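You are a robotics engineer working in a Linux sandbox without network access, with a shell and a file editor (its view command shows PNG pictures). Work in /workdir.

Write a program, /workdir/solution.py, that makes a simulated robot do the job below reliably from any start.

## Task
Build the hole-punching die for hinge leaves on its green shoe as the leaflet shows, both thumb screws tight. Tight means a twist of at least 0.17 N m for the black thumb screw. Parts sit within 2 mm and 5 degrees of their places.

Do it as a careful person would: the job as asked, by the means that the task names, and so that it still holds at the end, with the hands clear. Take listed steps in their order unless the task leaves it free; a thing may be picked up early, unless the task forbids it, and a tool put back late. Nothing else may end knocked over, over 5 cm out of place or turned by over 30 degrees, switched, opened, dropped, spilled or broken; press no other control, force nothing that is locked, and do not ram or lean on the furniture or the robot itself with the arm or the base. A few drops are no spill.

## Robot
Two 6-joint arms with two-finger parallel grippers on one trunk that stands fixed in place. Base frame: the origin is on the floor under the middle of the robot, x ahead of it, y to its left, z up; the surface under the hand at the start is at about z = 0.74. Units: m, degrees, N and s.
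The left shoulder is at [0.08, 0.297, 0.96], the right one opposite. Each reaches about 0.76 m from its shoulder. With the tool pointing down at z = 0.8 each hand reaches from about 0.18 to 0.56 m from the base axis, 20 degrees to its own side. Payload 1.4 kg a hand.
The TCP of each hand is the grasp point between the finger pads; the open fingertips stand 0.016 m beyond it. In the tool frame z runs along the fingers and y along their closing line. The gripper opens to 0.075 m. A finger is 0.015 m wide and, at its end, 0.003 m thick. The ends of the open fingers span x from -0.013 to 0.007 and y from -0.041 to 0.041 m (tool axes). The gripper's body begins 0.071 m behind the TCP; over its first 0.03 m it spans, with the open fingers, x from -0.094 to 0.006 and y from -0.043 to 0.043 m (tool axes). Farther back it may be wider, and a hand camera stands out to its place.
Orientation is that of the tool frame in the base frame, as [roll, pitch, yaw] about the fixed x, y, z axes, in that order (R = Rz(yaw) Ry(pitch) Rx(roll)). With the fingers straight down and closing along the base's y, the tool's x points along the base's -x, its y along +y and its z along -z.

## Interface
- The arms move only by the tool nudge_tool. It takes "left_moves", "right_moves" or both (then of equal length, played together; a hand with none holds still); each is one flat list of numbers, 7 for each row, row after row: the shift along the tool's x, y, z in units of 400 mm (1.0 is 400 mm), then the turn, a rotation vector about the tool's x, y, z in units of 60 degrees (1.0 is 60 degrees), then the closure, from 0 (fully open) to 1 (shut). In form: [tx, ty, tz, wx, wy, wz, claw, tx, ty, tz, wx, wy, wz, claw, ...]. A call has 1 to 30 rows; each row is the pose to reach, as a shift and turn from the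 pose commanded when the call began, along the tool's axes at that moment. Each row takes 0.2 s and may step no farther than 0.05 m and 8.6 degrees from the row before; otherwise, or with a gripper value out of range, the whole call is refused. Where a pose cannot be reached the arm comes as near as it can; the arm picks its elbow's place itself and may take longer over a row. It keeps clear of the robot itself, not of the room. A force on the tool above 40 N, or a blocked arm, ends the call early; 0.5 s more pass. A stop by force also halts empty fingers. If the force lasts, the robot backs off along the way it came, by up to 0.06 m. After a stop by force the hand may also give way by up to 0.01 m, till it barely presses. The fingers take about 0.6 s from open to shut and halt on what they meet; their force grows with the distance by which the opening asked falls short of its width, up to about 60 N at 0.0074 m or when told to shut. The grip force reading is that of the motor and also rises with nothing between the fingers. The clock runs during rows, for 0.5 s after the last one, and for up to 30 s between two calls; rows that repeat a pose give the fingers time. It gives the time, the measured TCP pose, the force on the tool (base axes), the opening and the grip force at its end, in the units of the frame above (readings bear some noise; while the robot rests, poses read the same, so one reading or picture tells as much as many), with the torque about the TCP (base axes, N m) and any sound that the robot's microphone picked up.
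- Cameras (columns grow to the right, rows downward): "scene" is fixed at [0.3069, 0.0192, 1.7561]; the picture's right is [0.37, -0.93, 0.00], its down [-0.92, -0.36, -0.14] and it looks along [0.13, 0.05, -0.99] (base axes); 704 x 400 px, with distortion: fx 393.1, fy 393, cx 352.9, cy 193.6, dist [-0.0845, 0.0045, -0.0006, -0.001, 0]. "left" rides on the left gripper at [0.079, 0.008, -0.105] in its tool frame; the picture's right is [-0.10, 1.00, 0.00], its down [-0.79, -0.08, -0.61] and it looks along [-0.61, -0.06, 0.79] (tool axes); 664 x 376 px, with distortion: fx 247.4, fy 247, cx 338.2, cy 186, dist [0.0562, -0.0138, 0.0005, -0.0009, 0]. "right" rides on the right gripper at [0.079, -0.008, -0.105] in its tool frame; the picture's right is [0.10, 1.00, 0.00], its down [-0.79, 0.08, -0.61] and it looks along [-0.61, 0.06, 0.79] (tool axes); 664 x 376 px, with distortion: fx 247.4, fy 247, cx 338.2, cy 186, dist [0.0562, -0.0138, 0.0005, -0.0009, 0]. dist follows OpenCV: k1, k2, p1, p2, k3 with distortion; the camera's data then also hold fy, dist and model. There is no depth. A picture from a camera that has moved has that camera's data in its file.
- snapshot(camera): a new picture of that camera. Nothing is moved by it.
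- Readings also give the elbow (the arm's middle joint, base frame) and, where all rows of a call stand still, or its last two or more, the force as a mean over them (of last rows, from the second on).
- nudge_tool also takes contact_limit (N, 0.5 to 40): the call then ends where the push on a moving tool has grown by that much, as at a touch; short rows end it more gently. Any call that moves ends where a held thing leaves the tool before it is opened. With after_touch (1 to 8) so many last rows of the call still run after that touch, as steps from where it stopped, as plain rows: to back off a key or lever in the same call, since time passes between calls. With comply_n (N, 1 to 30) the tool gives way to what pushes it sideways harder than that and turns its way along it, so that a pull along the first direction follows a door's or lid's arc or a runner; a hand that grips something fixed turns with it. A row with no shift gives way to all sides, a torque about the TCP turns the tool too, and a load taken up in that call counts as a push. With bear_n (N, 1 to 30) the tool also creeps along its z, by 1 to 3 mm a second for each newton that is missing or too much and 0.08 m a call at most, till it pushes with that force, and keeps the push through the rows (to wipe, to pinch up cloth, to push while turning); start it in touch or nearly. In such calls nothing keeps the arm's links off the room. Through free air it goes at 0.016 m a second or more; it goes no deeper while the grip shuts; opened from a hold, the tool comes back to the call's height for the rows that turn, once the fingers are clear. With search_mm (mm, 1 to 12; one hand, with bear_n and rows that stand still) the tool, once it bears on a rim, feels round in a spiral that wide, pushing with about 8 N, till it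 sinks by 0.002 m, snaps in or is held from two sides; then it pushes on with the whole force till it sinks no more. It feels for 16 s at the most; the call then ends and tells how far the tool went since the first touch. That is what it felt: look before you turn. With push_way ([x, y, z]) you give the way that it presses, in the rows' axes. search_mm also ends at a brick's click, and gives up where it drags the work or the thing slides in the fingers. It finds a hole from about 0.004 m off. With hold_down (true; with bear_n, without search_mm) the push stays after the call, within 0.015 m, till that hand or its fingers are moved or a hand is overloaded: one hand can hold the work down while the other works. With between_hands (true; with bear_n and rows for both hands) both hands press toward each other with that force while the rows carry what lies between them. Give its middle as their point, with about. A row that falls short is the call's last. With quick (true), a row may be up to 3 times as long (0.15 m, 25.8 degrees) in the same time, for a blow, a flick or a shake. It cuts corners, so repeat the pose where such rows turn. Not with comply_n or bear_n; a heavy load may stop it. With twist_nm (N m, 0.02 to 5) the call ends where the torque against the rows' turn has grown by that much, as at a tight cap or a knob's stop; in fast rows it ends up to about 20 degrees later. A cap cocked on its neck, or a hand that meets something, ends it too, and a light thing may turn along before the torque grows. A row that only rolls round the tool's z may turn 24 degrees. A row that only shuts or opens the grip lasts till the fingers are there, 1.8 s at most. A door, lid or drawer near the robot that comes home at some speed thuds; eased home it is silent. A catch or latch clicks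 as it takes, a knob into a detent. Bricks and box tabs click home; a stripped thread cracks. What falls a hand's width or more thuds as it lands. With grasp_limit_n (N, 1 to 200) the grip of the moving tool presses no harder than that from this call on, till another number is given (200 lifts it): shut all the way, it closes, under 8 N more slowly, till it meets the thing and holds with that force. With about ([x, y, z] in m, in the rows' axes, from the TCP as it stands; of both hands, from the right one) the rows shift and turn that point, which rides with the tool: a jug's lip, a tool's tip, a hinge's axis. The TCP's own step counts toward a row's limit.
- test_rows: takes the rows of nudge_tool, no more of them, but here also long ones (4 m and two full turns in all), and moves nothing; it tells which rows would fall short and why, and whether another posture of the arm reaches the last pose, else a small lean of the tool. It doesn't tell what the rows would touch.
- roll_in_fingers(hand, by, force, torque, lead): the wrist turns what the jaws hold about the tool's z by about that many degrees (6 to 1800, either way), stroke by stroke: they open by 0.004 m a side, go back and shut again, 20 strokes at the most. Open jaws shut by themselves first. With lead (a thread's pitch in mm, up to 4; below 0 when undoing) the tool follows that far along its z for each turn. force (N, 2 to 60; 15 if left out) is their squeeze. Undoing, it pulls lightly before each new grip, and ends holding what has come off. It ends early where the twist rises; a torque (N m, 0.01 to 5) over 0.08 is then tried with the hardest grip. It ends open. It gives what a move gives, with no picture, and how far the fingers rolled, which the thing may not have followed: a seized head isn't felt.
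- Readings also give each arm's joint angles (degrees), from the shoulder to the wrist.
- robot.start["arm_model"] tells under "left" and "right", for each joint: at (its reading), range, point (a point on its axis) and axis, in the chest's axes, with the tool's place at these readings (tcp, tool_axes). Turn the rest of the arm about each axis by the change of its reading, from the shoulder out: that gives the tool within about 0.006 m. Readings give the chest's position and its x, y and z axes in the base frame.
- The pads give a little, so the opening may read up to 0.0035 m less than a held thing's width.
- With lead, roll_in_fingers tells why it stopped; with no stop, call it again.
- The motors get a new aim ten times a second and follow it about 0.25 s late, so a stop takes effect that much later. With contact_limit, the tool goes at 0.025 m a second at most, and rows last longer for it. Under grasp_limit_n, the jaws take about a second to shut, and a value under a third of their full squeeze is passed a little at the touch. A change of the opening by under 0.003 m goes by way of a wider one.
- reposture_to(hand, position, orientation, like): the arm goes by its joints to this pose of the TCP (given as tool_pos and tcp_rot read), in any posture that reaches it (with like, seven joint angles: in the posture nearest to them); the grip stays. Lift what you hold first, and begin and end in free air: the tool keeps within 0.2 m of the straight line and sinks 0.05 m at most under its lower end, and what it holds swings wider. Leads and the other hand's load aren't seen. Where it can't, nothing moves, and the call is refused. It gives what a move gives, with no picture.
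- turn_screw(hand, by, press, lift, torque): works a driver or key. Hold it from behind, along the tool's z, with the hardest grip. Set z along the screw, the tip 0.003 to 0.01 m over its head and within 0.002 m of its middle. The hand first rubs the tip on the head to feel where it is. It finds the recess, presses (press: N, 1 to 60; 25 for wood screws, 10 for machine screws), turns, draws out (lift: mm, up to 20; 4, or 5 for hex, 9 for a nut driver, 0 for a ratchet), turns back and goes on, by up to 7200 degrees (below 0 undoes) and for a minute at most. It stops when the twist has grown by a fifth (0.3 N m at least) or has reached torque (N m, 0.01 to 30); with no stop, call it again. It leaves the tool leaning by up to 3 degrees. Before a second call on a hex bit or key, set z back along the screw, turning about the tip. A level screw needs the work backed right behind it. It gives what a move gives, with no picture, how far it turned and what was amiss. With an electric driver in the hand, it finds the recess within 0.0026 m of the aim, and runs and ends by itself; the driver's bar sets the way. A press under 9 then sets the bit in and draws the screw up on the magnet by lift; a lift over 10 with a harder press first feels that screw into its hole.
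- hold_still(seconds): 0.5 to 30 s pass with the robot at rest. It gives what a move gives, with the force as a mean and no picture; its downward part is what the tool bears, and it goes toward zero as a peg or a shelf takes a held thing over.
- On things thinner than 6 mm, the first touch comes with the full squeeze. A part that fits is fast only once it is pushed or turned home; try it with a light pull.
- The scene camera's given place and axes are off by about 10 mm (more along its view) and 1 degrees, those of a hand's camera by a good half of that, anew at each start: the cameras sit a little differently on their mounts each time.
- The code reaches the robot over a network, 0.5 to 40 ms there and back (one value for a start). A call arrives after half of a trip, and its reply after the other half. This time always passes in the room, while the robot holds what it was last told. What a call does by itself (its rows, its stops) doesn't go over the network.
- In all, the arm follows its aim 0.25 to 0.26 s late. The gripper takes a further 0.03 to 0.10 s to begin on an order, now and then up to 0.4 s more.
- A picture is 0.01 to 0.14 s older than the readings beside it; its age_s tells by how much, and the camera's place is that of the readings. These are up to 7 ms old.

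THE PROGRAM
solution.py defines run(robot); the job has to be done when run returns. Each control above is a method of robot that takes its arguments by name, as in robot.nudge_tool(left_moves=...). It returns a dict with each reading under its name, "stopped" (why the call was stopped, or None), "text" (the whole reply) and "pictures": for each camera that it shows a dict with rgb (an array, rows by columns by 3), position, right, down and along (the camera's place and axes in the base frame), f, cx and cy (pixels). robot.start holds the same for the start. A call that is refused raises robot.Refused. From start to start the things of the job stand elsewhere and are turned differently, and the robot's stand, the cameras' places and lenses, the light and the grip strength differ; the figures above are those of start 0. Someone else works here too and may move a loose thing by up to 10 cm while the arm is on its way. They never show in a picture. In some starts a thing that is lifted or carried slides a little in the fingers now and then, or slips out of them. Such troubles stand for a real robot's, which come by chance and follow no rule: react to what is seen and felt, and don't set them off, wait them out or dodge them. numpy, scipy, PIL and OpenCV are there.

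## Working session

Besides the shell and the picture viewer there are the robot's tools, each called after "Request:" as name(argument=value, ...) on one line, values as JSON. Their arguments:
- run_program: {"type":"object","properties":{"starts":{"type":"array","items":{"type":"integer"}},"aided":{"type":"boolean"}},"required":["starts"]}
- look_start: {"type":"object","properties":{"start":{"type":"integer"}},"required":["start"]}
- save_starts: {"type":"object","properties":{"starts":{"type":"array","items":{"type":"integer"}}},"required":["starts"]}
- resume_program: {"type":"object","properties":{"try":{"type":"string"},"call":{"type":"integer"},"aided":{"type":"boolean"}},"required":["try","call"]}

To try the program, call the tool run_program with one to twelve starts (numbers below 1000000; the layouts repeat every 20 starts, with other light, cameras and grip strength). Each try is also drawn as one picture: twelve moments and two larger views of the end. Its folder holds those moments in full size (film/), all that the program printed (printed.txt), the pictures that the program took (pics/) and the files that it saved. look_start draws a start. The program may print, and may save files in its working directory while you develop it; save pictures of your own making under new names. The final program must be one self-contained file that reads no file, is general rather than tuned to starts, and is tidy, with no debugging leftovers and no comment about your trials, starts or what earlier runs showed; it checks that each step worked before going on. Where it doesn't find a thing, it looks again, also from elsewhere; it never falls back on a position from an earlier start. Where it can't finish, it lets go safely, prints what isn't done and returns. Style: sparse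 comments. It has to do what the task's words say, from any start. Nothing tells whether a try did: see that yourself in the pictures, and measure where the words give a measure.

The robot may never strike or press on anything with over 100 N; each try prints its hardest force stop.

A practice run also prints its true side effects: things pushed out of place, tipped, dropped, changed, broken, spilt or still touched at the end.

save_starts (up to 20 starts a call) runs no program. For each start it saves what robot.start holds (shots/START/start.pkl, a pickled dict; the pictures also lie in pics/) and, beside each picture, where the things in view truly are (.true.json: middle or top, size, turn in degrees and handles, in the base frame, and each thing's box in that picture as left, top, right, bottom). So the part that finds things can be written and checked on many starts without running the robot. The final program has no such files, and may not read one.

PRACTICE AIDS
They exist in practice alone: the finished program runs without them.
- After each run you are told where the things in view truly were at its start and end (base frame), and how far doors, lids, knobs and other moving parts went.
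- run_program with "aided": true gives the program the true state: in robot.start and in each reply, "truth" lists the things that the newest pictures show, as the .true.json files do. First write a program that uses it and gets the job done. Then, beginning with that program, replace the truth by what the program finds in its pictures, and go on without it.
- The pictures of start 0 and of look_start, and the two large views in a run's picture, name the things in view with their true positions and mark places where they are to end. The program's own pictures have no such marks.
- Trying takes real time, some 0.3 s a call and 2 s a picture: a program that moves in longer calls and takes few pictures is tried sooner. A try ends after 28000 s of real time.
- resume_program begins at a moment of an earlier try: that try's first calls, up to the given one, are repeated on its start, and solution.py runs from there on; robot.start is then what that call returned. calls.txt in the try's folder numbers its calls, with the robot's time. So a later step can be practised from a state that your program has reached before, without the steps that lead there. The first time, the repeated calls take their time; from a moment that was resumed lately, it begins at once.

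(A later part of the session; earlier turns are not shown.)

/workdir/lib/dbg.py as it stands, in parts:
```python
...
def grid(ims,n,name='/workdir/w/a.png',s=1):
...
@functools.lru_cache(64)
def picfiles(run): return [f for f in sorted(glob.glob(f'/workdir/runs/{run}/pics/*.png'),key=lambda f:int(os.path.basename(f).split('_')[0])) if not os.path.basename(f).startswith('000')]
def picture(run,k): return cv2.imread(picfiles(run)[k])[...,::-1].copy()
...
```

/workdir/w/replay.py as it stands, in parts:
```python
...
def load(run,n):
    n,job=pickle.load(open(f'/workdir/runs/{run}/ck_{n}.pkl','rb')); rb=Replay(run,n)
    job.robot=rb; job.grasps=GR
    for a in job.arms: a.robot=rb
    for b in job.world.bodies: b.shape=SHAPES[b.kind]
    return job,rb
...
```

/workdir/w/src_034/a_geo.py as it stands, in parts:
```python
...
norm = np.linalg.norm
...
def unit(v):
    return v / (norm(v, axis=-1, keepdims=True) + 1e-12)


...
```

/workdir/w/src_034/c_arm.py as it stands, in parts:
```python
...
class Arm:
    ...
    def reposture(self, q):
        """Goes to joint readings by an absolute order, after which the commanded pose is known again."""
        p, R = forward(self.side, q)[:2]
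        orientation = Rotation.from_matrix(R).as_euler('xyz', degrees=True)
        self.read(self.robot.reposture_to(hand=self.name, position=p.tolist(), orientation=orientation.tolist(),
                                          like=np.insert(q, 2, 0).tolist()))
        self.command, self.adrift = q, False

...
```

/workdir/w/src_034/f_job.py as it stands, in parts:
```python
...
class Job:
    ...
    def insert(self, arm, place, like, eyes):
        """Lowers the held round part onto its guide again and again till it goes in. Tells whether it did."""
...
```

Request:
run_program(starts=[140,141,142,143,144,145,146,147,148,149,150,151])

```text
start 140: the program ran to its end; ended at 1605 s after 918 calls; force stops 0; side effects: none; picture: runs/034_start140/film.png
truly, at the start (base frame, m): guide pillar middle [0.535, 0.38, 0.794], turned -90.0 degrees; dowel middle [0.535, 0.27, 0.766], turned -90.0 degrees; red die spring middle [0.327, 0.079, 0.763], turned 47.0 degrees; guide pillar middle [0.535, 0.32, 0.794], turned -90.0 degrees; dowel middle [0.535, 0.225, 0.766], turned -90.0 degrees; red die spring middle [0.594, 0.181, 0.763], turned 21.0 degrees; black die plate middle [0.416, -0.271, 0.763], turned -92.0 degrees; gold die bush middle [0.325, 0.253, 0.749], turned 68.0 degrees; hole punch middle [0.37, 0.261, 0.76], turned 102.0 degrees; gold die bush middle [0.606, 0.023, 0.749], turned 16.0 degrees; hole punch middle [0.449, 0.025, 0.76], turned -137.0 degrees; gold die bush middle [0.666, 0.104, 0.749], turned -34.0 degrees; hole punch middle [0.375, 0.056, 0.76], turned 165.0 degrees; silver punch plate middle [0.485, -0.247, 0.763], turned -86.0 degrees; blue top plate middle [0.57, -0.114, 0.754], turned -99.0 degrees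; black thumb screw middle [0.338, 0.311, 0.759], turned 18.0 degrees
truly, at the end (base frame, m): guide pillar middle [0.504, -0.047, 0.791], turned -146.0 degrees; dowel middle [0.505, -0.021, 0.763], turned -124.0 degrees; red die spring middle [0.506, 0.097, 0.785], turned 59.0 degrees; guide pillar middle [0.505, 0.097, 0.791], turned -103.0 degrees; dowel middle [0.505, 0.071, 0.763], turned -101.0 degrees; red die spring middle [0.505, -0.047, 0.785], turned -9.0 degrees; black die plate middle [0.504, 0.025, 0.767], turned -90.0 degrees; gold die bush middle [0.504, 0.025, 0.771], turned 46.0 degrees; gold die bush middle [0.504, 0.051, 0.771], turned -5.0 degrees; gold die bush middle [0.504, -0.001, 0.771], turned -61.0 degrees; silver punch plate middle [0.505, 0.026, 0.813], turned -91.0 degrees; blue top plate middle [0.505, 0.026, 0.825], turned -91.0 degrees; black thumb screw middle [0.504, -0.02, 0.832], turned -43.0 degrees; black thumb screw middle [0.506, 0.072, 0.832], turned 38.0 degrees
The die is built and both screws are tight.

start 141: the program ran to its end; ended at 2021 s after 1193 calls; force stops 0; side effects: none; picture: runs/034_start141/film.png
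truly, at the start (base frame, m): guide pillar middle [0.535, 0.43, 0.794], turned -90.0 degrees; dowel middle [0.535, 0.32, 0.766], turned -90.0 degrees; red die spring middle [0.412, -0.059, 0.763], turned -103.0 degrees; guide pillar middle [0.535, 0.37, 0.794], turned -90.0 degrees; dowel middle [0.535, 0.275, 0.766], turned -90.0 degrees; red die spring middle [0.61, 0.448, 0.763], turned 81.0 degrees; black die plate middle [0.413, -0.189, 0.763], turned -90.0 degrees; gold die bush middle [0.45, 0.246, 0.749], turned -152.0 degrees; hole punch middle [0.329, 0.395, 0.76], turned -32.0 degrees; gold die bush middle [0.621, 0.061, 0.749], turned 54.0 degrees; hole punch middle [0.551, 0.04, 0.765], turned -52.0 degrees; gold die bush middle [0.313, -0.121, 0.749], turned 12.0 degrees; hole punch middle [0.544, 0.231, 0.745], turned -106.0 degrees; silver punch plate middle [0.506, -0.193, 0.763], turned -82.0 degrees; blue top plate middle [0.346, -0.005, 0.747], turned -80.0 degrees; black thumb screw middle [0.387, 0.159, 0.759], turned 117.0 degrees
truly, at the end (base frame, m): guide pillar middle [0.504, 0.003, 0.791], turned -146.0 degrees; guide pillar middle [0.505, 0.147, 0.791], turned -125.0 degrees; dowel middle [0.505, 0.029, 0.763], turned -112.0 degrees; red die spring middle [0.504, 0.003, 0.785], turned 35.0 degrees; black die plate middle [0.505, 0.075, 0.767], turned -90.0 degrees; gold die bush middle [0.505, 0.101, 0.771], turned -163.0 degrees; gold die bush middle [0.505, 0.049, 0.771], turned 51.0 degrees; gold die bush middle [0.505, 0.075, 0.771], turned 50.0 degrees; silver punch plate middle [0.504, 0.075, 0.813], turned -91.0 degrees; blue top plate middle [0.504, 0.075, 0.825], turned -91.0 degrees; black thumb screw middle [0.505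, 0.121, 0.832], turned 98.0 degrees; black thumb screw middle [0.504, 0.029, 0.832], turned 152.0 degrees
Setback with the bush at 0 mm: the bush does not go in.
Setback with the punch at -26 mm: the punch is not where it should be.
The die is built and both screws are tight.

start 142: the program ran to its end; ended at 1636 s after 938 calls; force stops 0; side effects: none; picture: runs/034_start142/film.png
truly, at the start (base frame, m): guide pillar middle [0.535, 0.33, 0.794], turned -90.0 degrees; dowel middle [0.535, 0.22, 0.766], turned -90.0 degrees; red die spring middle [0.33, -0.011, 0.763], turned -46.0 degrees; guide pillar middle [0.535, 0.27, 0.794], turned -90.0 degrees; dowel middle [0.535, 0.175, 0.766], turned -90.0 degrees; red die spring middle [0.403, -0.031, 0.763], turned -69.0 degrees; black die plate middle [0.419, -0.283, 0.763], turned -91.0 degrees; gold die bush middle [0.365, -0.104, 0.749], turned 28.0 degrees; hole punch middle [0.3, 0.191, 0.76], turned 68.0 degrees; gold die bush middle [0.398, -0.07, 0.749], turned 90.0 degrees; hole punch middle [0.379, 0.102, 0.76], turned 179.0 degrees; gold die bush middle [0.322, -0.076, 0.749], turned -135.0 degrees; hole punch middle [0.463, 0.123, 0.76], turned -142.0 degrees; silver punch plate middle [0.486, -0.303, 0.763], turned -91.0 degrees; blue top plate middle [0.59, -0.125, 0.752], turned 65.0 degrees; black thumb screw middle [0.345, 0.235, 0.759], turned 117.0 degrees
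truly, at the end (base frame, m): guide pillar middle [0.505, 0.047, 0.791], turned -125.0 degrees; dowel middle [0.505, -0.071, 0.763], turned -130.0 degrees; red die spring middle [0.506, 0.047, 0.785], turned -28.0 degrees; guide pillar middle [0.504, -0.097, 0.791], turned -125.0 degrees; dowel middle [0.505, 0.021, 0.763], turned -101.0 degrees; red die spring middle [0.504, -0.097, 0.785], turned -76.0 degrees; black die plate middle [0.504, -0.025, 0.767], turned -90.0 degrees; gold die bush middle [0.505, -0.025, 0.771], turned 33.0 degrees; gold die bush middle [0.504, -0.051, 0.771], turned 76.0 degrees; gold die bush middle [0.504, 0.001, 0.771], turned -124.0 degrees; silver punch plate middle [0.504, -0.024, 0.813], turned -91.0 degrees; blue top plate middle [0.504, -0.025, 0.825], turned 89.0 degrees; black thumb screw middle [0.503, -0.07, 0.832], turned 66.0 degrees; black thumb screw middle [0.505, 0.022, 0.832], turned -86.0 degrees
Setback with the punch plate at 0 mm: the hand has met something.
Setback with the punch plate at 0 mm: the hand has met something.
Setback with the punch plate at 0 mm: the hand has met something.
The die is built and both screws are tight.

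start 143: the program ran to its end; ended at 1579 s after 904 calls; force stops 0; side effects: none; picture: runs/034_start143/film.png
truly, at the start (base frame, m): guide pillar middle [0.535, 0.23, 0.794], turned -90.0 degrees; dowel middle [0.535, 0.12, 0.766], turned -90.0 degrees; red die spring middle [0.386, 0.051, 0.763], turned -68.0 degrees; guide pillar middle [0.535, 0.17, 0.794], turned -90.0 degrees; dowel middle [0.535, 0.075, 0.766], turned -90.0 degrees; red die spring middle [0.317, 0.137, 0.763], turned -59.0 degrees; black die plate middle [0.424, -0.389, 0.763], turned -93.0 degrees; gold die bush middle [0.527, 0.03, 0.749], turned 103.0 degrees; hole punch middle [0.63, 0.049, 0.76], turned -40.0 degrees; gold die bush middle [0.652, -0.307, 0.749], turned -11.0 degrees; hole punch middle [0.368, -0.034, 0.76], turned 81.0 degrees; gold die bush middle [0.416, -0.244, 0.749], turned -27.0 degrees; hole punch middle [0.369, 0.209, 0.76], turned 62.0 degrees; silver punch plate middle [0.492, -0.389, 0.763], turned -85.0 degrees; blue top plate middle [0.627, -0.472, 0.754], turned 19.0 degrees; black thumb screw middle [0.384, -0.075, 0.759], turned -36.0 degrees
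truly, at the end (base frame, m): guide pillar middle [0.504, -0.197, 0.791], turned -124.0 degrees; dowel middle [0.505, -0.171, 0.763], turned -114.0 degrees; red die spring middle [0.505, -0.053, 0.785], turned -89.0 degrees; guide pillar middle [0.505, -0.053, 0.791], turned -124.0 degrees; dowel middle [0.505, -0.079, 0.763], turned -104.0 degrees; red die spring middle [0.504, -0.197, 0.785], turned -104.0 degrees; black die plate middle [0.504, -0.126, 0.767], turned 90.0 degrees; gold die bush middle [0.505, -0.152, 0.771], turned 97.0 degrees; gold die bush middle [0.505, -0.1, 0.771], turned 24.0 degrees; gold die bush middle [0.505, -0.126, 0.771], turned -20.0 degrees; silver punch plate middle [0.504, -0.124, 0.813], turned 89.0 degrees; blue top plate middle [0.504, -0.124, 0.825], turned 89.0 degrees; black thumb screw middle [0.505, -0.079, 0.832], turned -66.0 degrees; black thumb screw middle [0.503, -0.17, 0.832], turned -78.0 degrees
Setback with the spring at -72 mm: the spring is not where it should be.
The die is built and both screws are tight.

start 144: the program ran to its end; ended at 1578 s after 907 calls; force stops 0; side effects: none; picture: runs/034_start144/film.png
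truly, at the start (base frame, m): guide pillar middle [0.585, 0.28, 0.794], turned -90.0 degrees; dowel middle [0.585, 0.17, 0.766], turned -90.0 degrees; red die spring middle [0.372, 0.045, 0.763], turned -43.0 degrees; guide pillar middle [0.585, 0.22, 0.794], turned -90.0 degrees; dowel middle [0.585, 0.125, 0.766], turned -90.0 degrees; red die spring middle [0.33, -0.185, 0.763], turned -7.0 degrees; black die plate middle [0.47, -0.345, 0.763], turned -90.0 degrees; gold die bush middle [0.435, -0.037, 0.749], turned -37.0 degrees; hole punch middle [0.652, 0.049, 0.76], turned 71.0 degrees; gold die bush middle [0.706, -0.126, 0.749], turned -147.0 degrees; hole punch middle [0.413, 0.227, 0.76], turned 99.0 degrees; gold die bush middle [0.646, -0.152, 0.749], turned 46.0 degrees; hole punch middle [0.491, -0.093, 0.76], turned 46.0 degrees; silver punch plate middle [0.537, -0.349, 0.763], turned -90.0 degrees; blue top plate middle [0.429, -0.153, 0.747], turned 97.0 degrees; black thumb screw middle [0.41, 0.304, 0.759], turned 178.0 degrees
truly, at the end (base frame, m): guide pillar middle [0.554, -0.148, 0.791], turned -124.0 degrees; dowel middle [0.555, -0.029, 0.763], turned -101.0 degrees; red die spring middle [0.554, -0.148, 0.785], turned -97.0 degrees; guide pillar middle [0.555, -0.003, 0.791], turned -125.0 degrees; dowel middle [0.555, -0.121, 0.763], turned -124.0 degrees; red die spring middle [0.556, -0.004, 0.785], turned 0.0 degrees; black die plate middle [0.554, -0.076, 0.767], turned -90.0 degrees; gold die bush middle [0.555, -0.076, 0.771], turned -44.0 degrees; gold die bush middle [0.555, -0.102, 0.771], turned -119.0 degrees; gold die bush middle [0.555, -0.05, 0.771], turned 80.0 degrees; silver punch plate middle [0.554, -0.076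, 0.813], turned -91.0 degrees; blue top plate middle [0.554, -0.076, 0.825], turned -91.0 degrees; black thumb screw middle [0.553, -0.122, 0.832], turned 107.0 degrees; black thumb screw middle [0.555, -0.03, 0.832], turned 119.0 degrees
Setback with the spring at -72 mm: stopped in row 8 (right hand): the held thing left the tool; the commanded pose is now the measured one.
Setback with the spring at -72 mm: the spring is not where it should be.
The die is built and both screws are tight.

start 145: the program ran to its end; ended at 1568 s after 905 calls; force stops 0; side effects: none; picture: runs/034_start145/film.png
truly, at the start (base frame, m): guide pillar middle [0.435, 0.28, 0.794], turned -90.0 degrees; dowel middle [0.435, 0.17, 0.766], turned -90.0 degrees; red die spring middle [0.499, 0.148, 0.763], turned 155.0 degrees; guide pillar middle [0.435, 0.22, 0.794], turned -90.0 degrees; dowel middle [0.435, 0.125, 0.766], turned -90.0 degrees; red die spring middle [0.209, 0.048, 0.763], turned 14.0 degrees; black die plate middle [0.354, -0.352, 0.763], turned -81.0 degrees; gold die bush middle [0.241, -0.124, 0.749], turned 70.0 degrees; hole punch middle [0.496, 0.208, 0.76], turned 21.0 degrees; gold die bush middle [0.244, -0.034, 0.749], turned -177.0 degrees; hole punch middle [0.297, 0.157, 0.76], turned 59.0 degrees; gold die bush middle [0.453, 0.093, 0.749], turned -48.0 degrees; hole punch middle [0.21, 0.105, 0.76], turned 62.0 degrees; silver punch plate middle [0.448, -0.337, 0.763], turned -87.0 degrees; blue top plate middle [0.292, -0.156, 0.747], turned -81.0 degrees; black thumb screw middle [0.624, 0.248, 0.759], turned 84.0 degrees
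truly, at the end (base frame, m): guide pillar middle [0.404, -0.147, 0.791], turned -146.0 degrees; dowel middle [0.405, -0.121, 0.763], turned -125.0 degrees; red die spring middle [0.406, -0.003, 0.785], turned 129.0 degrees; guide pillar middle [0.405, -0.003, 0.791], turned -124.0 degrees; dowel middle [0.405, -0.029, 0.763], turned -103.0 degrees; red die spring middle [0.404, -0.147, 0.785], turned 57.0 degrees; black die plate middle [0.404, -0.075, 0.767], turned 90.0 degrees; gold die bush middle [0.405, -0.049, 0.771], turned 122.0 degrees; gold die bush middle [0.404, -0.076, 0.771], turned 160.0 degrees; gold die bush middle [0.404, -0.101, 0.771], turned -34.0 degrees; silver punch plate middle [0.405, -0.075, 0.813], turned 89.0 degrees; blue top plate middle [0.405, -0.074, 0.825], turned -91.0 degrees; black thumb screw middle [0.404, -0.121, 0.832], turned 14.0 degrees; black thumb screw middle [0.406, -0.029, 0.832], turned -78.0 degrees; door leaf middle [0.6, 0.65, 0.798], turned 90.0 degrees
The die is built and both screws are tight.

start 146: the program ran to its end; ended at 1600 s after 906 calls; force stops 0; side effects: none; picture: runs/034_start146/film.png
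truly, at the start (base frame, m): guide pillar middle [0.435, 0.23, 0.794], turned -90.0 degrees; dowel middle [0.435, 0.12, 0.766], turned -90.0 degrees; red die spring middle [0.243, 0.178, 0.763], turned -78.0 degrees; guide pillar middle [0.435, 0.17, 0.794], turned -90.0 degrees; dowel middle [0.435, 0.075, 0.766], turned -90.0 degrees; red die spring middle [0.532, -0.045, 0.763], turned 110.0 degrees; black die plate middle [0.322, -0.397, 0.763], turned -91.0 degrees; gold die bush middle [0.31, -0.181, 0.749], turned -56.0 degrees; hole punch middle [0.224, -0.058, 0.76], turned 107.0 degrees; gold die bush middle [0.272, 0.089, 0.749], turned 135.0 degrees; hole punch middle [0.328, -0.133, 0.76], turned 15.0 degrees; gold die bush middle [0.276, -0.144, 0.749], turned -112.0 degrees; hole punch middle [0.279, -0.012, 0.76], turned 104.0 degrees; silver punch plate middle [0.389, -0.386, 0.763], turned -89.0 degrees; blue top plate middle [0.492, -0.294, 0.758], turned -121.0 degrees; black thumb screw middle [0.237, 0.007, 0.759], turned -121.0 degrees
truly, at the end (base frame, m): guide pillar middle [0.406, -0.053, 0.791], turned -125.0 degrees; dowel middle [0.405, -0.171, 0.763], turned -101.0 degrees; red die spring middle [0.404, -0.197, 0.785], turned -152.0 degrees; guide pillar middle [0.404, -0.197, 0.791], turned -124.0 degrees; dowel middle [0.405, -0.079, 0.763], turned -111.0 degrees; red die spring middle [0.405, -0.053, 0.785], turned 117.0 degrees; black die plate middle [0.405, -0.125, 0.767], turned 90.0 degrees; gold die bush middle [0.405, -0.099, 0.771], turned 3.0 degrees; gold die bush middle [0.404, -0.151, 0.771], turned 150.0 degrees; gold die bush middle [0.404, -0.125, 0.771], turned -122.0 degrees; silver punch plate middle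 [0.405, -0.125, 0.813], turned 89.0 degrees; blue top plate middle [0.405, -0.125, 0.825], turned -91.0 degrees; black thumb screw middle [0.406, -0.079, 0.832], turned -157.0 degrees; black thumb screw middle [0.405, -0.171, 0.832], turned 6.0 degrees
Setback with the spring at -72 mm: the spring is not where it should be.
The die is built and both screws are tight.

start 147: the program ran to its end; ended at 1640 s after 915 calls; force stops 0; side effects: none; picture: runs/034_start147/film.png
truly, at the start (base frame, m): guide pillar middle [0.485, 0.38, 0.794], turned -90.0 degrees; dowel middle [0.485, 0.27, 0.766], turned -90.0 degrees; red die spring middle [0.331, -0.075, 0.763], turned 151.0 degrees; guide pillar middle [0.485, 0.32, 0.794], turned -90.0 degrees; dowel middle [0.485, 0.225, 0.766], turned -90.0 degrees; red die spring middle [0.558, 0.074, 0.763], turned -164.0 degrees; black die plate middle [0.37, -0.245, 0.763], turned -90.0 degrees; gold die bush middle [0.269, -0.271, 0.749], turned -157.0 degrees; hole punch middle [0.256, 0.305, 0.76], turned -60.0 degrees; gold die bush middle [0.279, 0.129, 0.749], turned 82.0 degrees; hole punch middle [0.323, 0.141, 0.76], turned 178.0 degrees; gold die bush middle [0.393, 0.083, 0.749], turned -36.0 degrees; hole punch middle [0.319, -0.023, 0.76], turned 173.0 degrees; silver punch plate middle [0.442, -0.243, 0.763], turned -100.0 degrees; blue top plate middle [0.579, -0.141, 0.752], turned -81.0 degrees; black thumb screw middle [0.502, 0.108, 0.764], turned -140.0 degrees
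truly, at the end (base frame, m): guide pillar middle [0.454, -0.047, 0.791], turned -147.0 degrees; dowel middle [0.455, 0.071, 0.763], turned -117.0 degrees; red die spring middle [0.456, 0.097, 0.785], turned 178.0 degrees; guide pillar middle [0.455, 0.097, 0.791], turned -125.0 degrees; dowel middle [0.455, -0.021, 0.763], turned -118.0 degrees; red die spring middle [0.454, -0.047, 0.785], turned -172.0 degrees; black die plate middle [0.454, 0.024, 0.767], turned -90.0 degrees; gold die bush middle [0.454, -0.001, 0.771], turned -117.0 degrees; gold die bush middle [0.454, 0.025, 0.771], turned 80.0 degrees; gold die bush middle [0.454, 0.051, 0.771], turned -133.0 degrees; silver punch plate middle [0.455, 0.025, 0.813], turned -91.0 degrees; blue top plate middle [0.455, 0.025, 0.825], turned 89.0 degrees; black thumb screw middle [0.456, 0.071, 0.832], turned -156.0 degrees; black thumb screw middle [0.454, -0.021, 0.832], turned 72.0 degrees
Setback with the screw at 46 mm: stopped in row 8 (left hand): the held thing left the tool; the commanded pose is now the measured one.
Setback with the screw at 46 mm: the screw is not where it should be.
The die is built and both screws are tight.

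start 148: the program ran to its end; ended at 1605 s after 935 calls; force stops 0; side effects: none; picture: runs/034_start148/film.png
truly, at the start (base frame, m): guide pillar middle [0.535, 0.28, 0.794], turned -90.0 degrees; dowel middle [0.535, 0.17, 0.766], turned -90.0 degrees; red die spring middle [0.318, 0.278, 0.763], turned 143.0 degrees; guide pillar middle [0.535, 0.22, 0.794], turned -90.0 degrees; dowel middle [0.535, 0.125, 0.766], turned -90.0 degrees; red die spring middle [0.598, -0.044, 0.763], turned -108.0 degrees; black die plate middle [0.421, -0.334, 0.763], turned -93.0 degrees; gold die bush middle [0.416, -0.167, 0.749], turned 76.0 degrees; hole punch middle [0.393, 0.009, 0.76], turned -176.0 degrees; gold die bush middle [0.367, -0.092, 0.749], turned 62.0 degrees; hole punch middle [0.425, -0.062, 0.76], turned 52.0 degrees; gold die bush middle [0.59, -0.179, 0.749], turned 137.0 degrees; hole punch middle [0.636, 0.078, 0.76], turned 154.0 degrees; silver punch plate middle [0.491, -0.353, 0.763], turned -89.0 degrees; blue top plate middle [0.574, -0.32, 0.765], turned 74.0 degrees; black thumb screw middle [0.3, 0.135, 0.759], turned 7.0 degrees
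truly, at the end (base frame, m): guide pillar middle [0.505, -0.147, 0.791], turned -129.0 degrees; dowel middle [0.505, -0.121, 0.763], turned -124.0 degrees; red die spring middle [0.505, -0.003, 0.785], turned 108.0 degrees; guide pillar middle [0.505, -0.003, 0.791], turned -118.0 degrees; dowel middle [0.505, -0.029, 0.763], turned -110.0 degrees; red die spring middle [0.505, -0.147, 0.785], turned -109.0 degrees; black die plate middle [0.504, -0.075, 0.767], turned 90.0 degrees; gold die bush middle [0.505, -0.075, 0.771], turned 86.0 degrees; gold die bush middle [0.505, -0.049, 0.771], turned 102.0 degrees; gold die bush middle [0.504, -0.101, 0.771], turned -172.0 degrees; silver punch plate middle [0.505, -0.074, 0.813], turned 90.0 degrees; blue top plate middle [0.505, -0.074, 0.825], turned 89.0 degrees; black thumb screw middle [0.505, -0.028, 0.832], turned -22.0 degrees; black thumb screw middle [0.504, -0.12, 0.832], turned 96.0 degrees
The die is built and both screws are tight.

start 149: the program ran to its end; ended at 2265 s after 1195 calls; force stops 0; side effects: none; picture: runs/034_start149/film.png
truly, at the start (base frame, m): guide pillar middle [0.535, 0.38, 0.794], turned -90.0 degrees; dowel middle [0.535, 0.27, 0.766], turned -90.0 degrees; red die spring middle [0.584, 0.168, 0.763], turned 42.0 degrees; guide pillar middle [0.535, 0.32, 0.794], turned -90.0 degrees; dowel middle [0.535, 0.225, 0.766], turned -90.0 degrees; red die spring middle [0.317, 0.0, 0.763], turned 137.0 degrees; black die plate middle [0.436, -0.241, 0.763], turned -92.0 degrees; gold die bush middle [0.445, -0.134, 0.749], turned 30.0 degrees; hole punch middle [0.369, 0.304, 0.76], turned 125.0 degrees; gold die bush middle [0.38, 0.112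, 0.749], turned 116.0 degrees; hole punch middle [0.672, 0.09, 0.76], turned -102.0 degrees; gold die bush middle [0.403, 0.034, 0.749], turned -111.0 degrees; hole punch middle [0.362, -0.003, 0.76], turned -153.0 degrees; silver punch plate middle [0.512, -0.238, 0.763], turned -87.0 degrees; blue top plate middle [0.337, -0.218, 0.752], turned -106.0 degrees; black thumb screw middle [0.603, 0.039, 0.759], turned 70.0 degrees
truly, at the end (base frame, m): guide pillar middle [0.504, -0.047, 0.791], turned -147.0 degrees; dowel middle [0.505, -0.021, 0.763], turned -124.0 degrees; red die spring middle [0.504, -0.047, 0.785], turned 14.0 degrees; guide pillar middle [0.505, 0.097, 0.791], turned -119.0 degrees; dowel middle [0.505, 0.071, 0.763], turned -101.0 degrees; red die spring middle [0.505, 0.097, 0.785], turned 164.0 degrees; black die plate middle [0.504, 0.025, 0.767], turned -90.0 degrees; gold die bush middle [0.504, -0.001, 0.771], turned 69.0 degrees; gold die bush middle [0.504, 0.025, 0.771], turned 114.0 degrees; gold die bush middle [0.504, 0.051, 0.771], turned -139.0 degrees; silver punch plate middle [0.505, 0.025, 0.813], turned -91.0 degrees; blue top plate middle [0.504, 0.025, 0.825], turned -91.0 degrees; black thumb screw middle [0.504, -0.021, 0.832], turned 150.0 degrees; black thumb screw middle [0.505, 0.071, 0.832], turned -70.0 degrees
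Setback with the screw at -46 mm: the screw is not where it should be.
Setback with the screw at -46 mm: it is not to be seen.
Setback with the screw at -46 mm: it cannot be reached.
Setback with the screw at -46 mm: the hand does not get down to the part.
Setback with the screw at -46 mm: it cannot be reached.
The die is built and both screws are tight.

start 150: the program ran to its end; ended at 1825 s after 1030 calls; force stops 0; side effects: none; picture: runs/034_start150/film.png
truly, at the start (base frame, m): guide pillar middle [0.535, 0.28, 0.794], turned -90.0 degrees; dowel middle [0.535, 0.17, 0.766], turned -90.0 degrees; red die spring middle [0.572, 0.173, 0.763], turned 124.0 degrees; guide pillar middle [0.535, 0.22, 0.794], turned -90.0 degrees; dowel middle [0.535, 0.125, 0.766], turned -90.0 degrees; red die spring middle [0.624, 0.053, 0.763], turned 158.0 degrees; black die plate middle [0.416, -0.345, 0.763], turned -89.0 degrees; gold die bush middle [0.281, -0.212, 0.749], turned -157.0 degrees; hole punch middle [0.367, 0.024, 0.76], turned 139.0 degrees; gold die bush middle [0.334, -0.299, 0.749], turned 57.0 degrees; hole punch middle [0.596, 0.113, 0.76], turned -179.0 degrees; gold die bush middle [0.385, -0.096, 0.749], turned -116.0 degrees; hole punch middle [0.672, 0.154, 0.76], turned 144.0 degrees; silver punch plate middle [0.5, -0.34, 0.763], turned -92.0 degrees; blue top plate middle [0.333, -0.199, 0.747], turned -87.0 degrees; black thumb screw middle [0.362, -0.017, 0.759], turned -33.0 degrees
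truly, at the end (base frame, m): guide pillar middle [0.504, -0.147, 0.791], turned -124.0 degrees; dowel middle [0.505, -0.121, 0.763], turned -124.0 degrees; red die spring middle [0.506, -0.003, 0.785], turned 98.0 degrees; guide pillar middle [0.505, -0.003, 0.791], turned -125.0 degrees; dowel middle [0.505, -0.029, 0.763], turned -101.0 degrees; red die spring middle [0.504, -0.147, 0.785], turned 115.0 degrees; black die plate middle [0.505, -0.075, 0.767], turned -90.0 degrees; gold die bush middle [0.505, -0.049, 0.771], turned -128.0 degrees; gold die bush middle [0.505, -0.101, 0.771], turned -148.0 degrees; gold die bush middle [0.505, -0.075, 0.771], turned -124.0 degrees; silver punch plate middle [0.505, -0.075, 0.813], turned -91.0 degrees; blue top plate middle [0.504, -0.075, 0.825], turned 89.0 degrees; black thumb screw middle [0.505, -0.029, 0.832], turned -68.0 degrees; black thumb screw middle [0.504, -0.121, 0.832], turned 150.0 degrees
Setback with the bush at 0 mm: the arm fell short.
Setback with the punch at -26 mm: the hand does not get down to the part.
The die is built and both screws are tight.

start 151: the program ran to its end; ended at 1595 s after 902 calls; force stops 0; side effects: none; picture: runs/034_start151/film.png
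truly, at the start (base frame, m): guide pillar middle [0.485, 0.23, 0.794], turned -90.0 degrees; dowel middle [0.485, 0.12, 0.766], turned -90.0 degrees; red die spring middle [0.291, -0.092, 0.763], turned -96.0 degrees; guide pillar middle [0.485, 0.17, 0.794], turned -90.0 degrees; dowel middle [0.485, 0.075, 0.766], turned -90.0 degrees; red die spring middle [0.553, -0.115, 0.763], turned -178.0 degrees; black die plate middle [0.376, -0.404, 0.763], turned -86.0 degrees; gold die bush middle [0.257, -0.308, 0.749], turned -71.0 degrees; hole punch middle [0.343, 0.004, 0.76], turned -117.0 degrees; gold die bush middle [0.389, 0.034, 0.749], turned 39.0 degrees; hole punch middle [0.409, 0.293, 0.76], turned -75.0 degrees; gold die bush middle [0.266, -0.194, 0.749], turned 46.0 degrees; hole punch middle [0.282, -0.13, 0.76], turned 151.0 degrees; silver punch plate middle [0.445, -0.395, 0.763], turned -90.0 degrees; blue top plate middle [0.574, -0.406, 0.76], turned 9.0 degrees; black thumb screw middle [0.313, 0.15, 0.759], turned -30.0 degrees
truly, at the end (base frame, m): guide pillar middle [0.455, -0.053, 0.791], turned -125.0 degrees; dowel middle [0.455, -0.171, 0.763], turned -124.0 degrees; red die spring middle [0.455, -0.053, 0.785], turned -102.0 degrees; guide pillar middle [0.455, -0.197, 0.791], turned -124.0 degrees; dowel middle [0.455, -0.079, 0.763], turned -104.0 degrees; red die spring middle [0.455, -0.198, 0.785], turned -180.0 degrees; black die plate middle [0.454, -0.125, 0.767], turned 90.0 degrees; gold die bush middle [0.454, -0.099, 0.771], turned 36.0 degrees; gold die bush middle [0.454, -0.152, 0.771], turned 42.0 degrees; gold die bush middle [0.454, -0.126, 0.771], turned 40.0 degrees; silver punch plate middle [0.455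, -0.125, 0.813], turned 90.0 degrees; blue top plate middle [0.455, -0.125, 0.825], turned 90.0 degrees; black thumb screw middle [0.455, -0.079, 0.832], turned -80.0 degrees; black thumb screw middle [0.455, -0.171, 0.832], turned -60.0 degrees
The die is built and both screws are tight.
```

View /workdir/runs/034_start149/film.png

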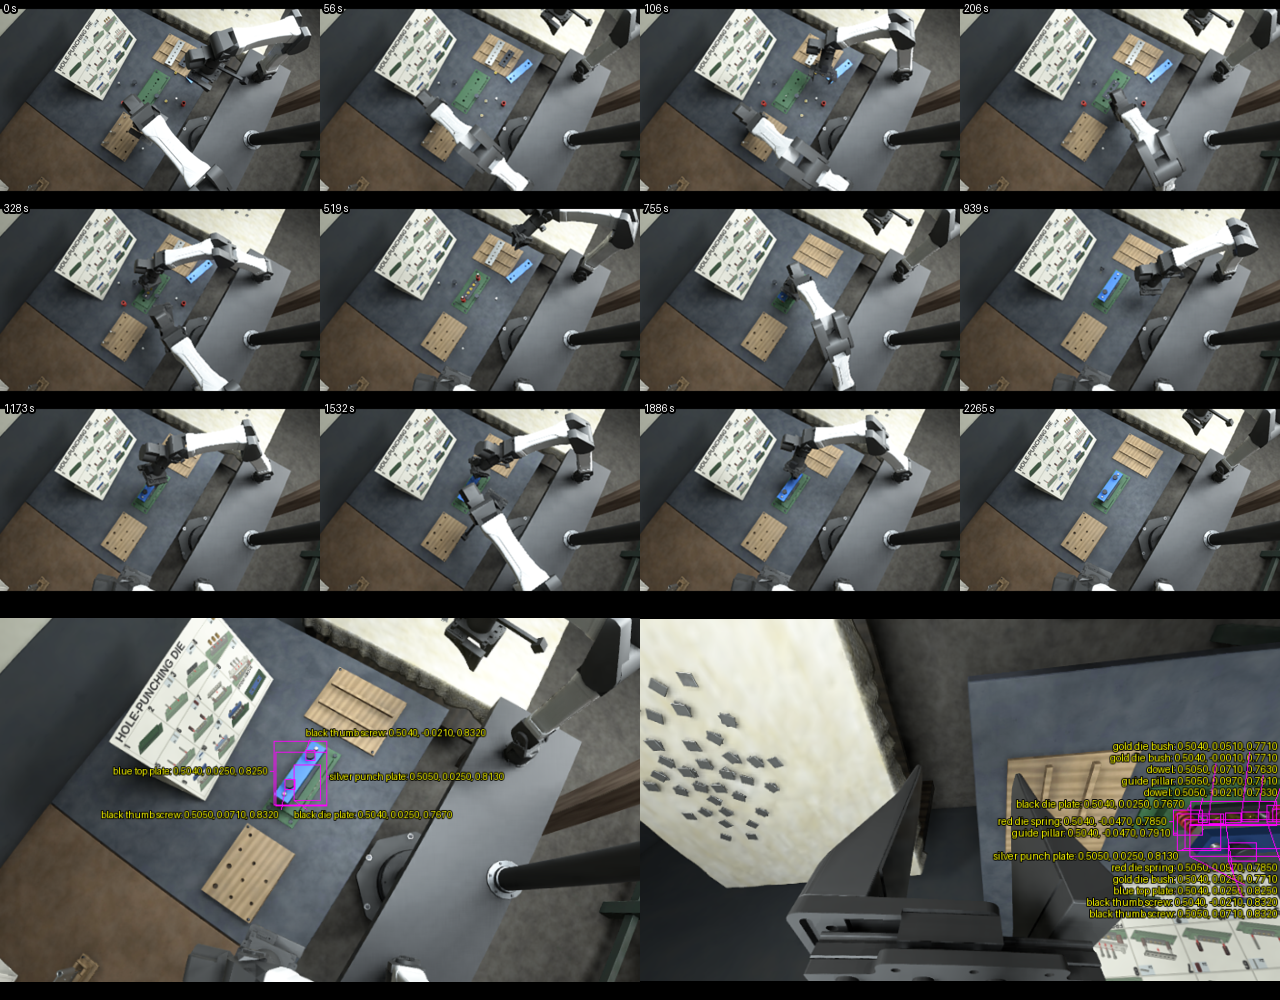

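```bash
cd /workdir; ls runs/034_start141 runs/034_start141/film; ls runs/034_start141/pics | wc -l
```

```text
runs/034_start141:
calls.txt
film
film.png
pics
printed.txt
solution.py

runs/034_start141/film:
00_0s.png
01_63s.png
02_130s.png
03_194s.png
04_309s.png
05_476s.png
06_729s.png
07_958s.png
08_1184s.png
09_1388s.png
10_1714s.png
11_2021s.png
714
```

```bash
cd /workdir; cat runs/034_start141/pics/$(ls runs/034_start141/pics | grep json | tail -1) | head -c 900; cat > w/side.py <<'E'
import sys,glob,json,os; sys.path.insert(0,'/workdir/lib')
from dbg import *
ims=[]
for run in sorted(glob.glob(f'/workdir/runs/{sys.argv[1]}_start*')):
    k=int(run.split('start')[1])
    T=[t for f in glob.glob(f'/workdir/shots/{k%20}/pics/*.true.json') for t in json.load(open(f))['things']]
    pil=min([t['centre'] for t in T if t['name']=='guide pillar'],key=lambda c:c[1]); c=np.array([pil[0]-.03,pil[1]-.295,.795])
    fs=sorted([f for f in glob.glob(run+'/pics/*.json') if 'scene' not in f],key=lambda f:int(os.path.basename(f).split('_')[0]))
    best=None
    for f in fs[::-1]:
        j=json.load(open(f)); p=np.array(j['position']); R=np.array([j['right'],j['down'],j['along']]).T; C=(c-p)@R; d=unit(p-c)
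        uv=C[:2]/C[2]*j['f']+[j['cx'],j['cy']]
        if C[2]<.05 or not(60<uv[0]<600 and 30<uv[1]<190): continue
        im=cv2.imread(f[:-4]+'png')[...,::-1]; u=uv.astype(int); patch=im[max(u[1]-50,0):u[1]+50,u[0]-60:u[0]+60].astype(int)
        blue=((patch[...,2]-patch[...,0])>45).mean()
        if blue<.06: continue
        cost=d[2]+.8*abs(d[1])+norm(C)
        if best is None or cost<best[0]: best=(cost,f,im,uv,norm(C))
        if fs.index(f)<len(fs)*.6: break
    cost,f,im,uv,dist=best; h=int(.075/dist*247); u=uv.astype(int); im=np.pad(im,((200,200),(200,200),(0,0)))
    crop=cv2.resize(im[u[1]+200-h*3//4:u[1]+200+h*3//4,u[0]+200-h:u[0]+200+h],(440,330),interpolation=cv2.INTER_CUBIC)
    crop=np.ascontiguousarray((255*(crop/255)**.6).astype(np.uint8)[::-1,::-1]); cv2.putText(crop,f'{k} {os.path.basename(f)[:-5]}',(4,16),0,.55,(255,255,0),1,cv2.LINE_AA); ims.append(crop)
grid(ims,4)
E
python w/side.py 034
```

```text
{"position": [0.4237, 0.0592, 0.951], "right": [-0.5831, 0.8123, -0.0081], "down": [0.5571, 0.4071, 0.7238], "along": [0.5912, 0.4176, -0.69], "f": 247.4, "cx": 338.2, "cy": 186.0, "fy": 247.0, "dist": [0.0562, -0.0138, 0.0005, -0.0009, 0], "model": "radial", "age_s": 0.038}
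```

View /workdir/w/a.png

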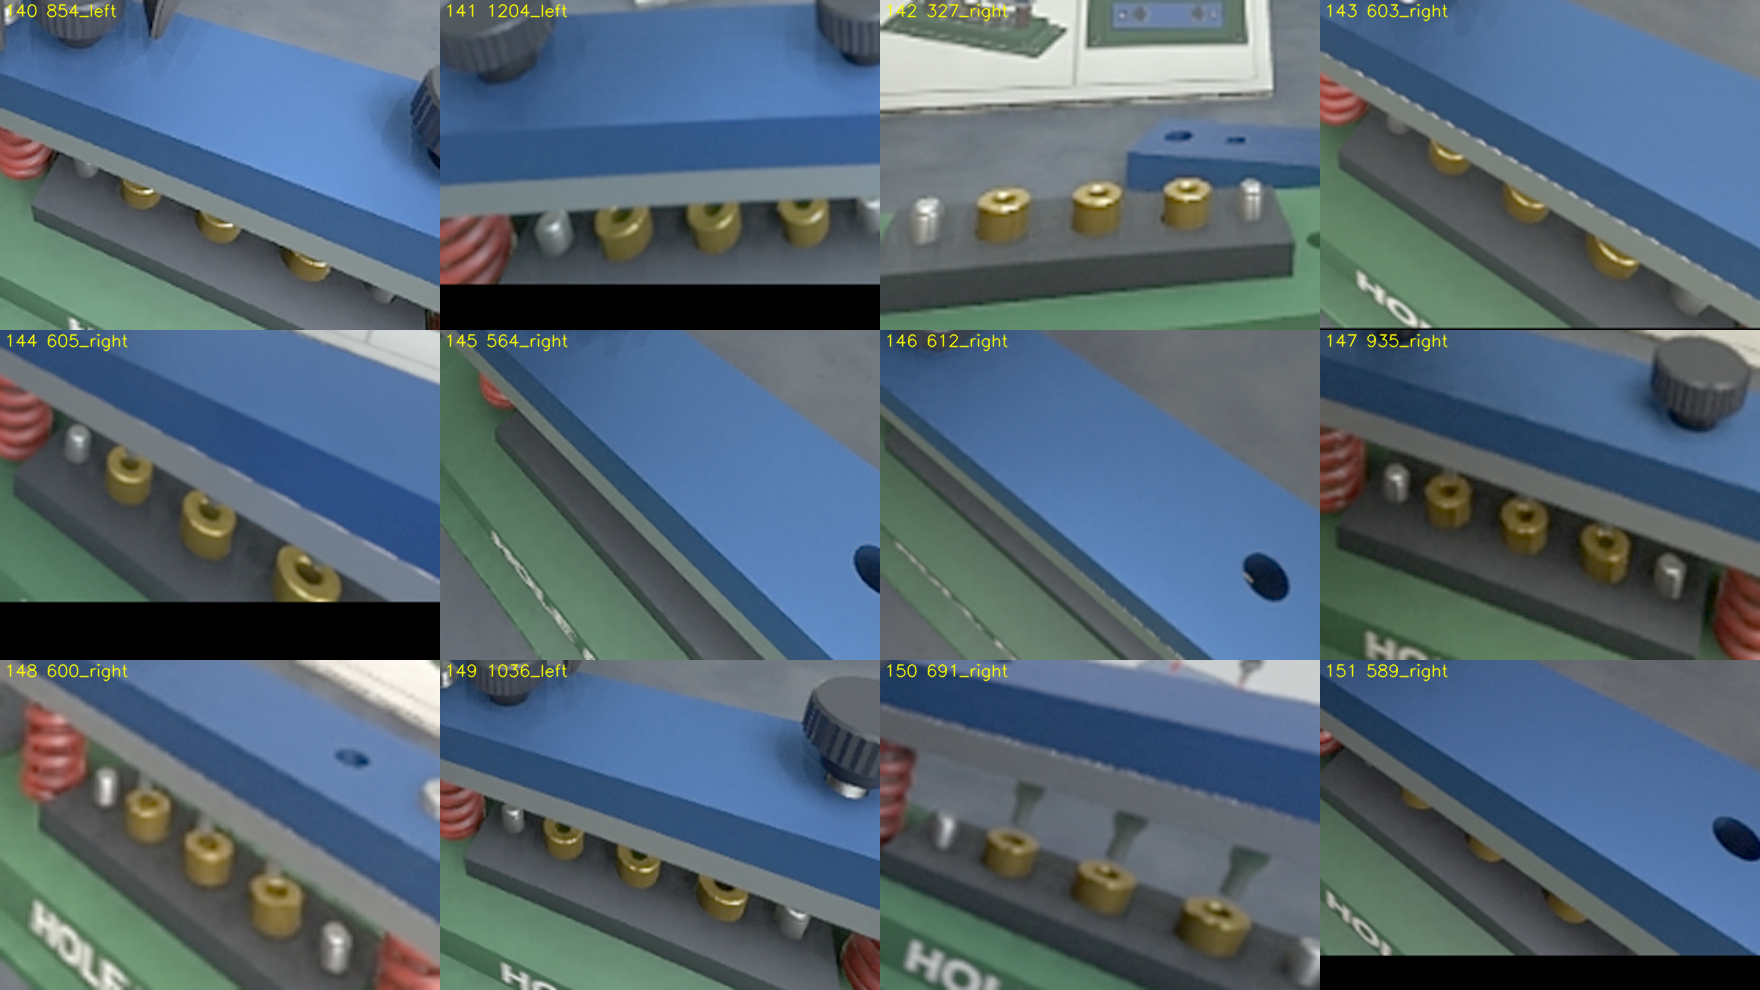

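```bash
cd /workdir; cat > w/heads.py <<'E'
import sys,glob,json,os; sys.path.insert(0,'/workdir/lib')
from dbg import *
ims=[]
for run in sorted(glob.glob(f'/workdir/runs/{sys.argv[1]}_start*')):
    k=int(run.split('start')[1])
    T=[t for f in glob.glob(f'/workdir/shots/{k%20}/pics/*.true.json') for t in json.load(open(f))['things']]
    pil=min([t['centre'] for t in T if t['name']=='guide pillar'],key=lambda c:c[1]); c=np.array([pil[0]-.03,pil[1]-.295,.82])
    fs=sorted([f for f in glob.glob(run+'/pics/*.json') if 'scene' not in f],key=lambda f:int(os.path.basename(f).split('_')[0]))
    got=[]
    for f in fs[::-1]:
        j=json.load(open(f)); p=np.array(j['position']); R=np.array([j['right'],j['down'],j['along']]).T; C=(c-p)@R
        uv=C[:2]/C[2]*j['f']+[j['cx'],j['cy']]
        if C[2]<.05 or norm(C)>.33 or not(40<uv[0]<620 and 10<uv[1]<260): continue
        im=cv2.imread(f[:-4]+'png')[...,::-1]; u=uv.astype(int); h=int(.05/norm(C)*247); patch=im[max(u[1]-h,0):u[1]+h,max(u[0]-h,0):u[0]+h].astype(float)
        if ((patch[...,2]+10)/(patch[...,0]+10)>1.7).mean()>.07: continue
        got.append((f,im,uv,norm(C)))
        if len(got)==2: break
    for f,im,uv,dist in got:
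        h=int(.085/dist*247); u=uv.astype(int); im=np.pad(im,((300,300),(300,300),(0,0)))
        crop=cv2.resize(im[u[1]+300-h*3//4:u[1]+300+h*3//4,u[0]+300-h:u[0]+300+h],(300,225),interpolation=cv2.INTER_CUBIC)
        crop=np.ascontiguousarray((255*(crop/255)**.8).astype(np.uint8)[::-1,::-1]); cv2.putText(crop,f'{k} {os.path.basename(f)[:-5]}',(4,16),0,.5,(255,255,0),1,cv2.LINE_AA); ims.append(crop)
grid(ims,6)
E
python w/heads.py 034
```

```text
(no output)
```

View /workdir/w/a.png

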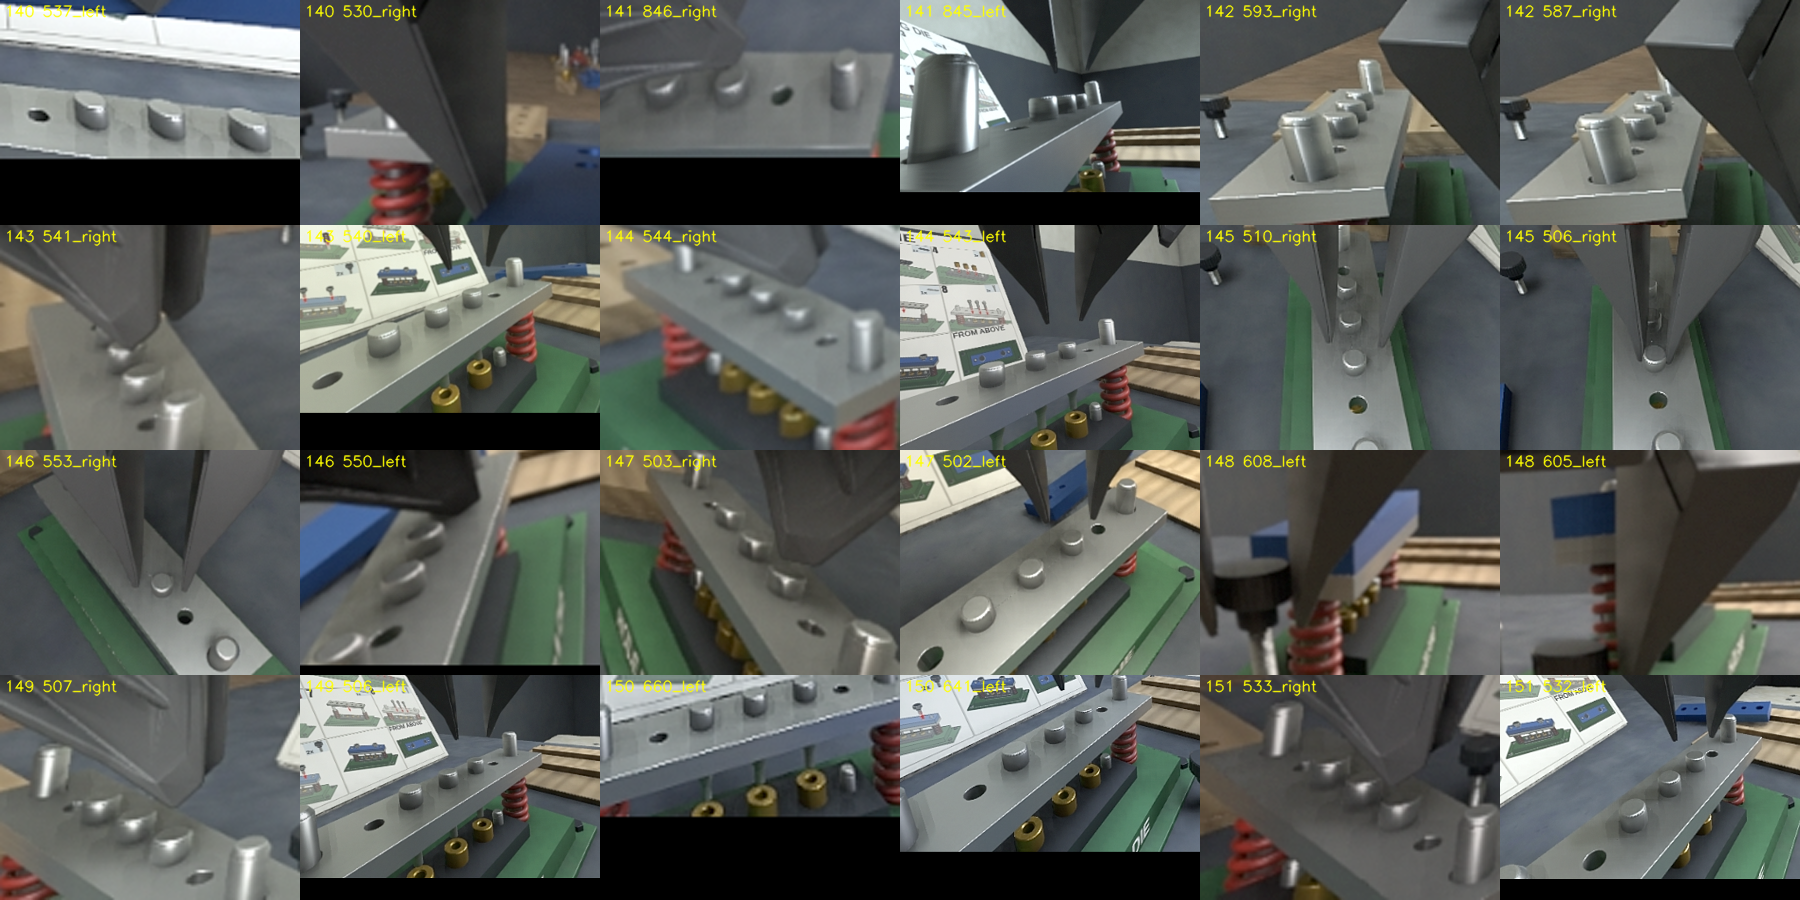

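```bash
cd /workdir; cat > w/seq.py <<'E'
# python w/seq.py RUN a b step [cols] : plain pictures by number
import sys,glob,json,os; sys.path.insert(0,'/workdir/lib')
from dbg import *
run=sys.argv[1]; a,b,st=map(int,sys.argv[2:5]); ims=[]
fs=sorted([f for f in glob.glob(f'/workdir/runs/{run}/pics/*.png')],key=lambda f:int(os.path.basename(f).split('_')[0]))
for f in [f for f in fs if a<=int(os.path.basename(f).split('_')[0])<=b][::st]:
    im=np.ascontiguousarray(cv2.imread(f)[:300,82:582,::-1]); cv2.putText(im,os.path.basename(f)[:-4],(4,20),0,.7,(255,255,0),2,cv2.LINE_AA); ims.append(im)
grid(ims,int(sys.argv[5]) if len(sys.argv)>5 else 5,s=.72); print(len(ims))
E
python w/seq.py 034_start149 565 680 2 5
```

```text
17
```

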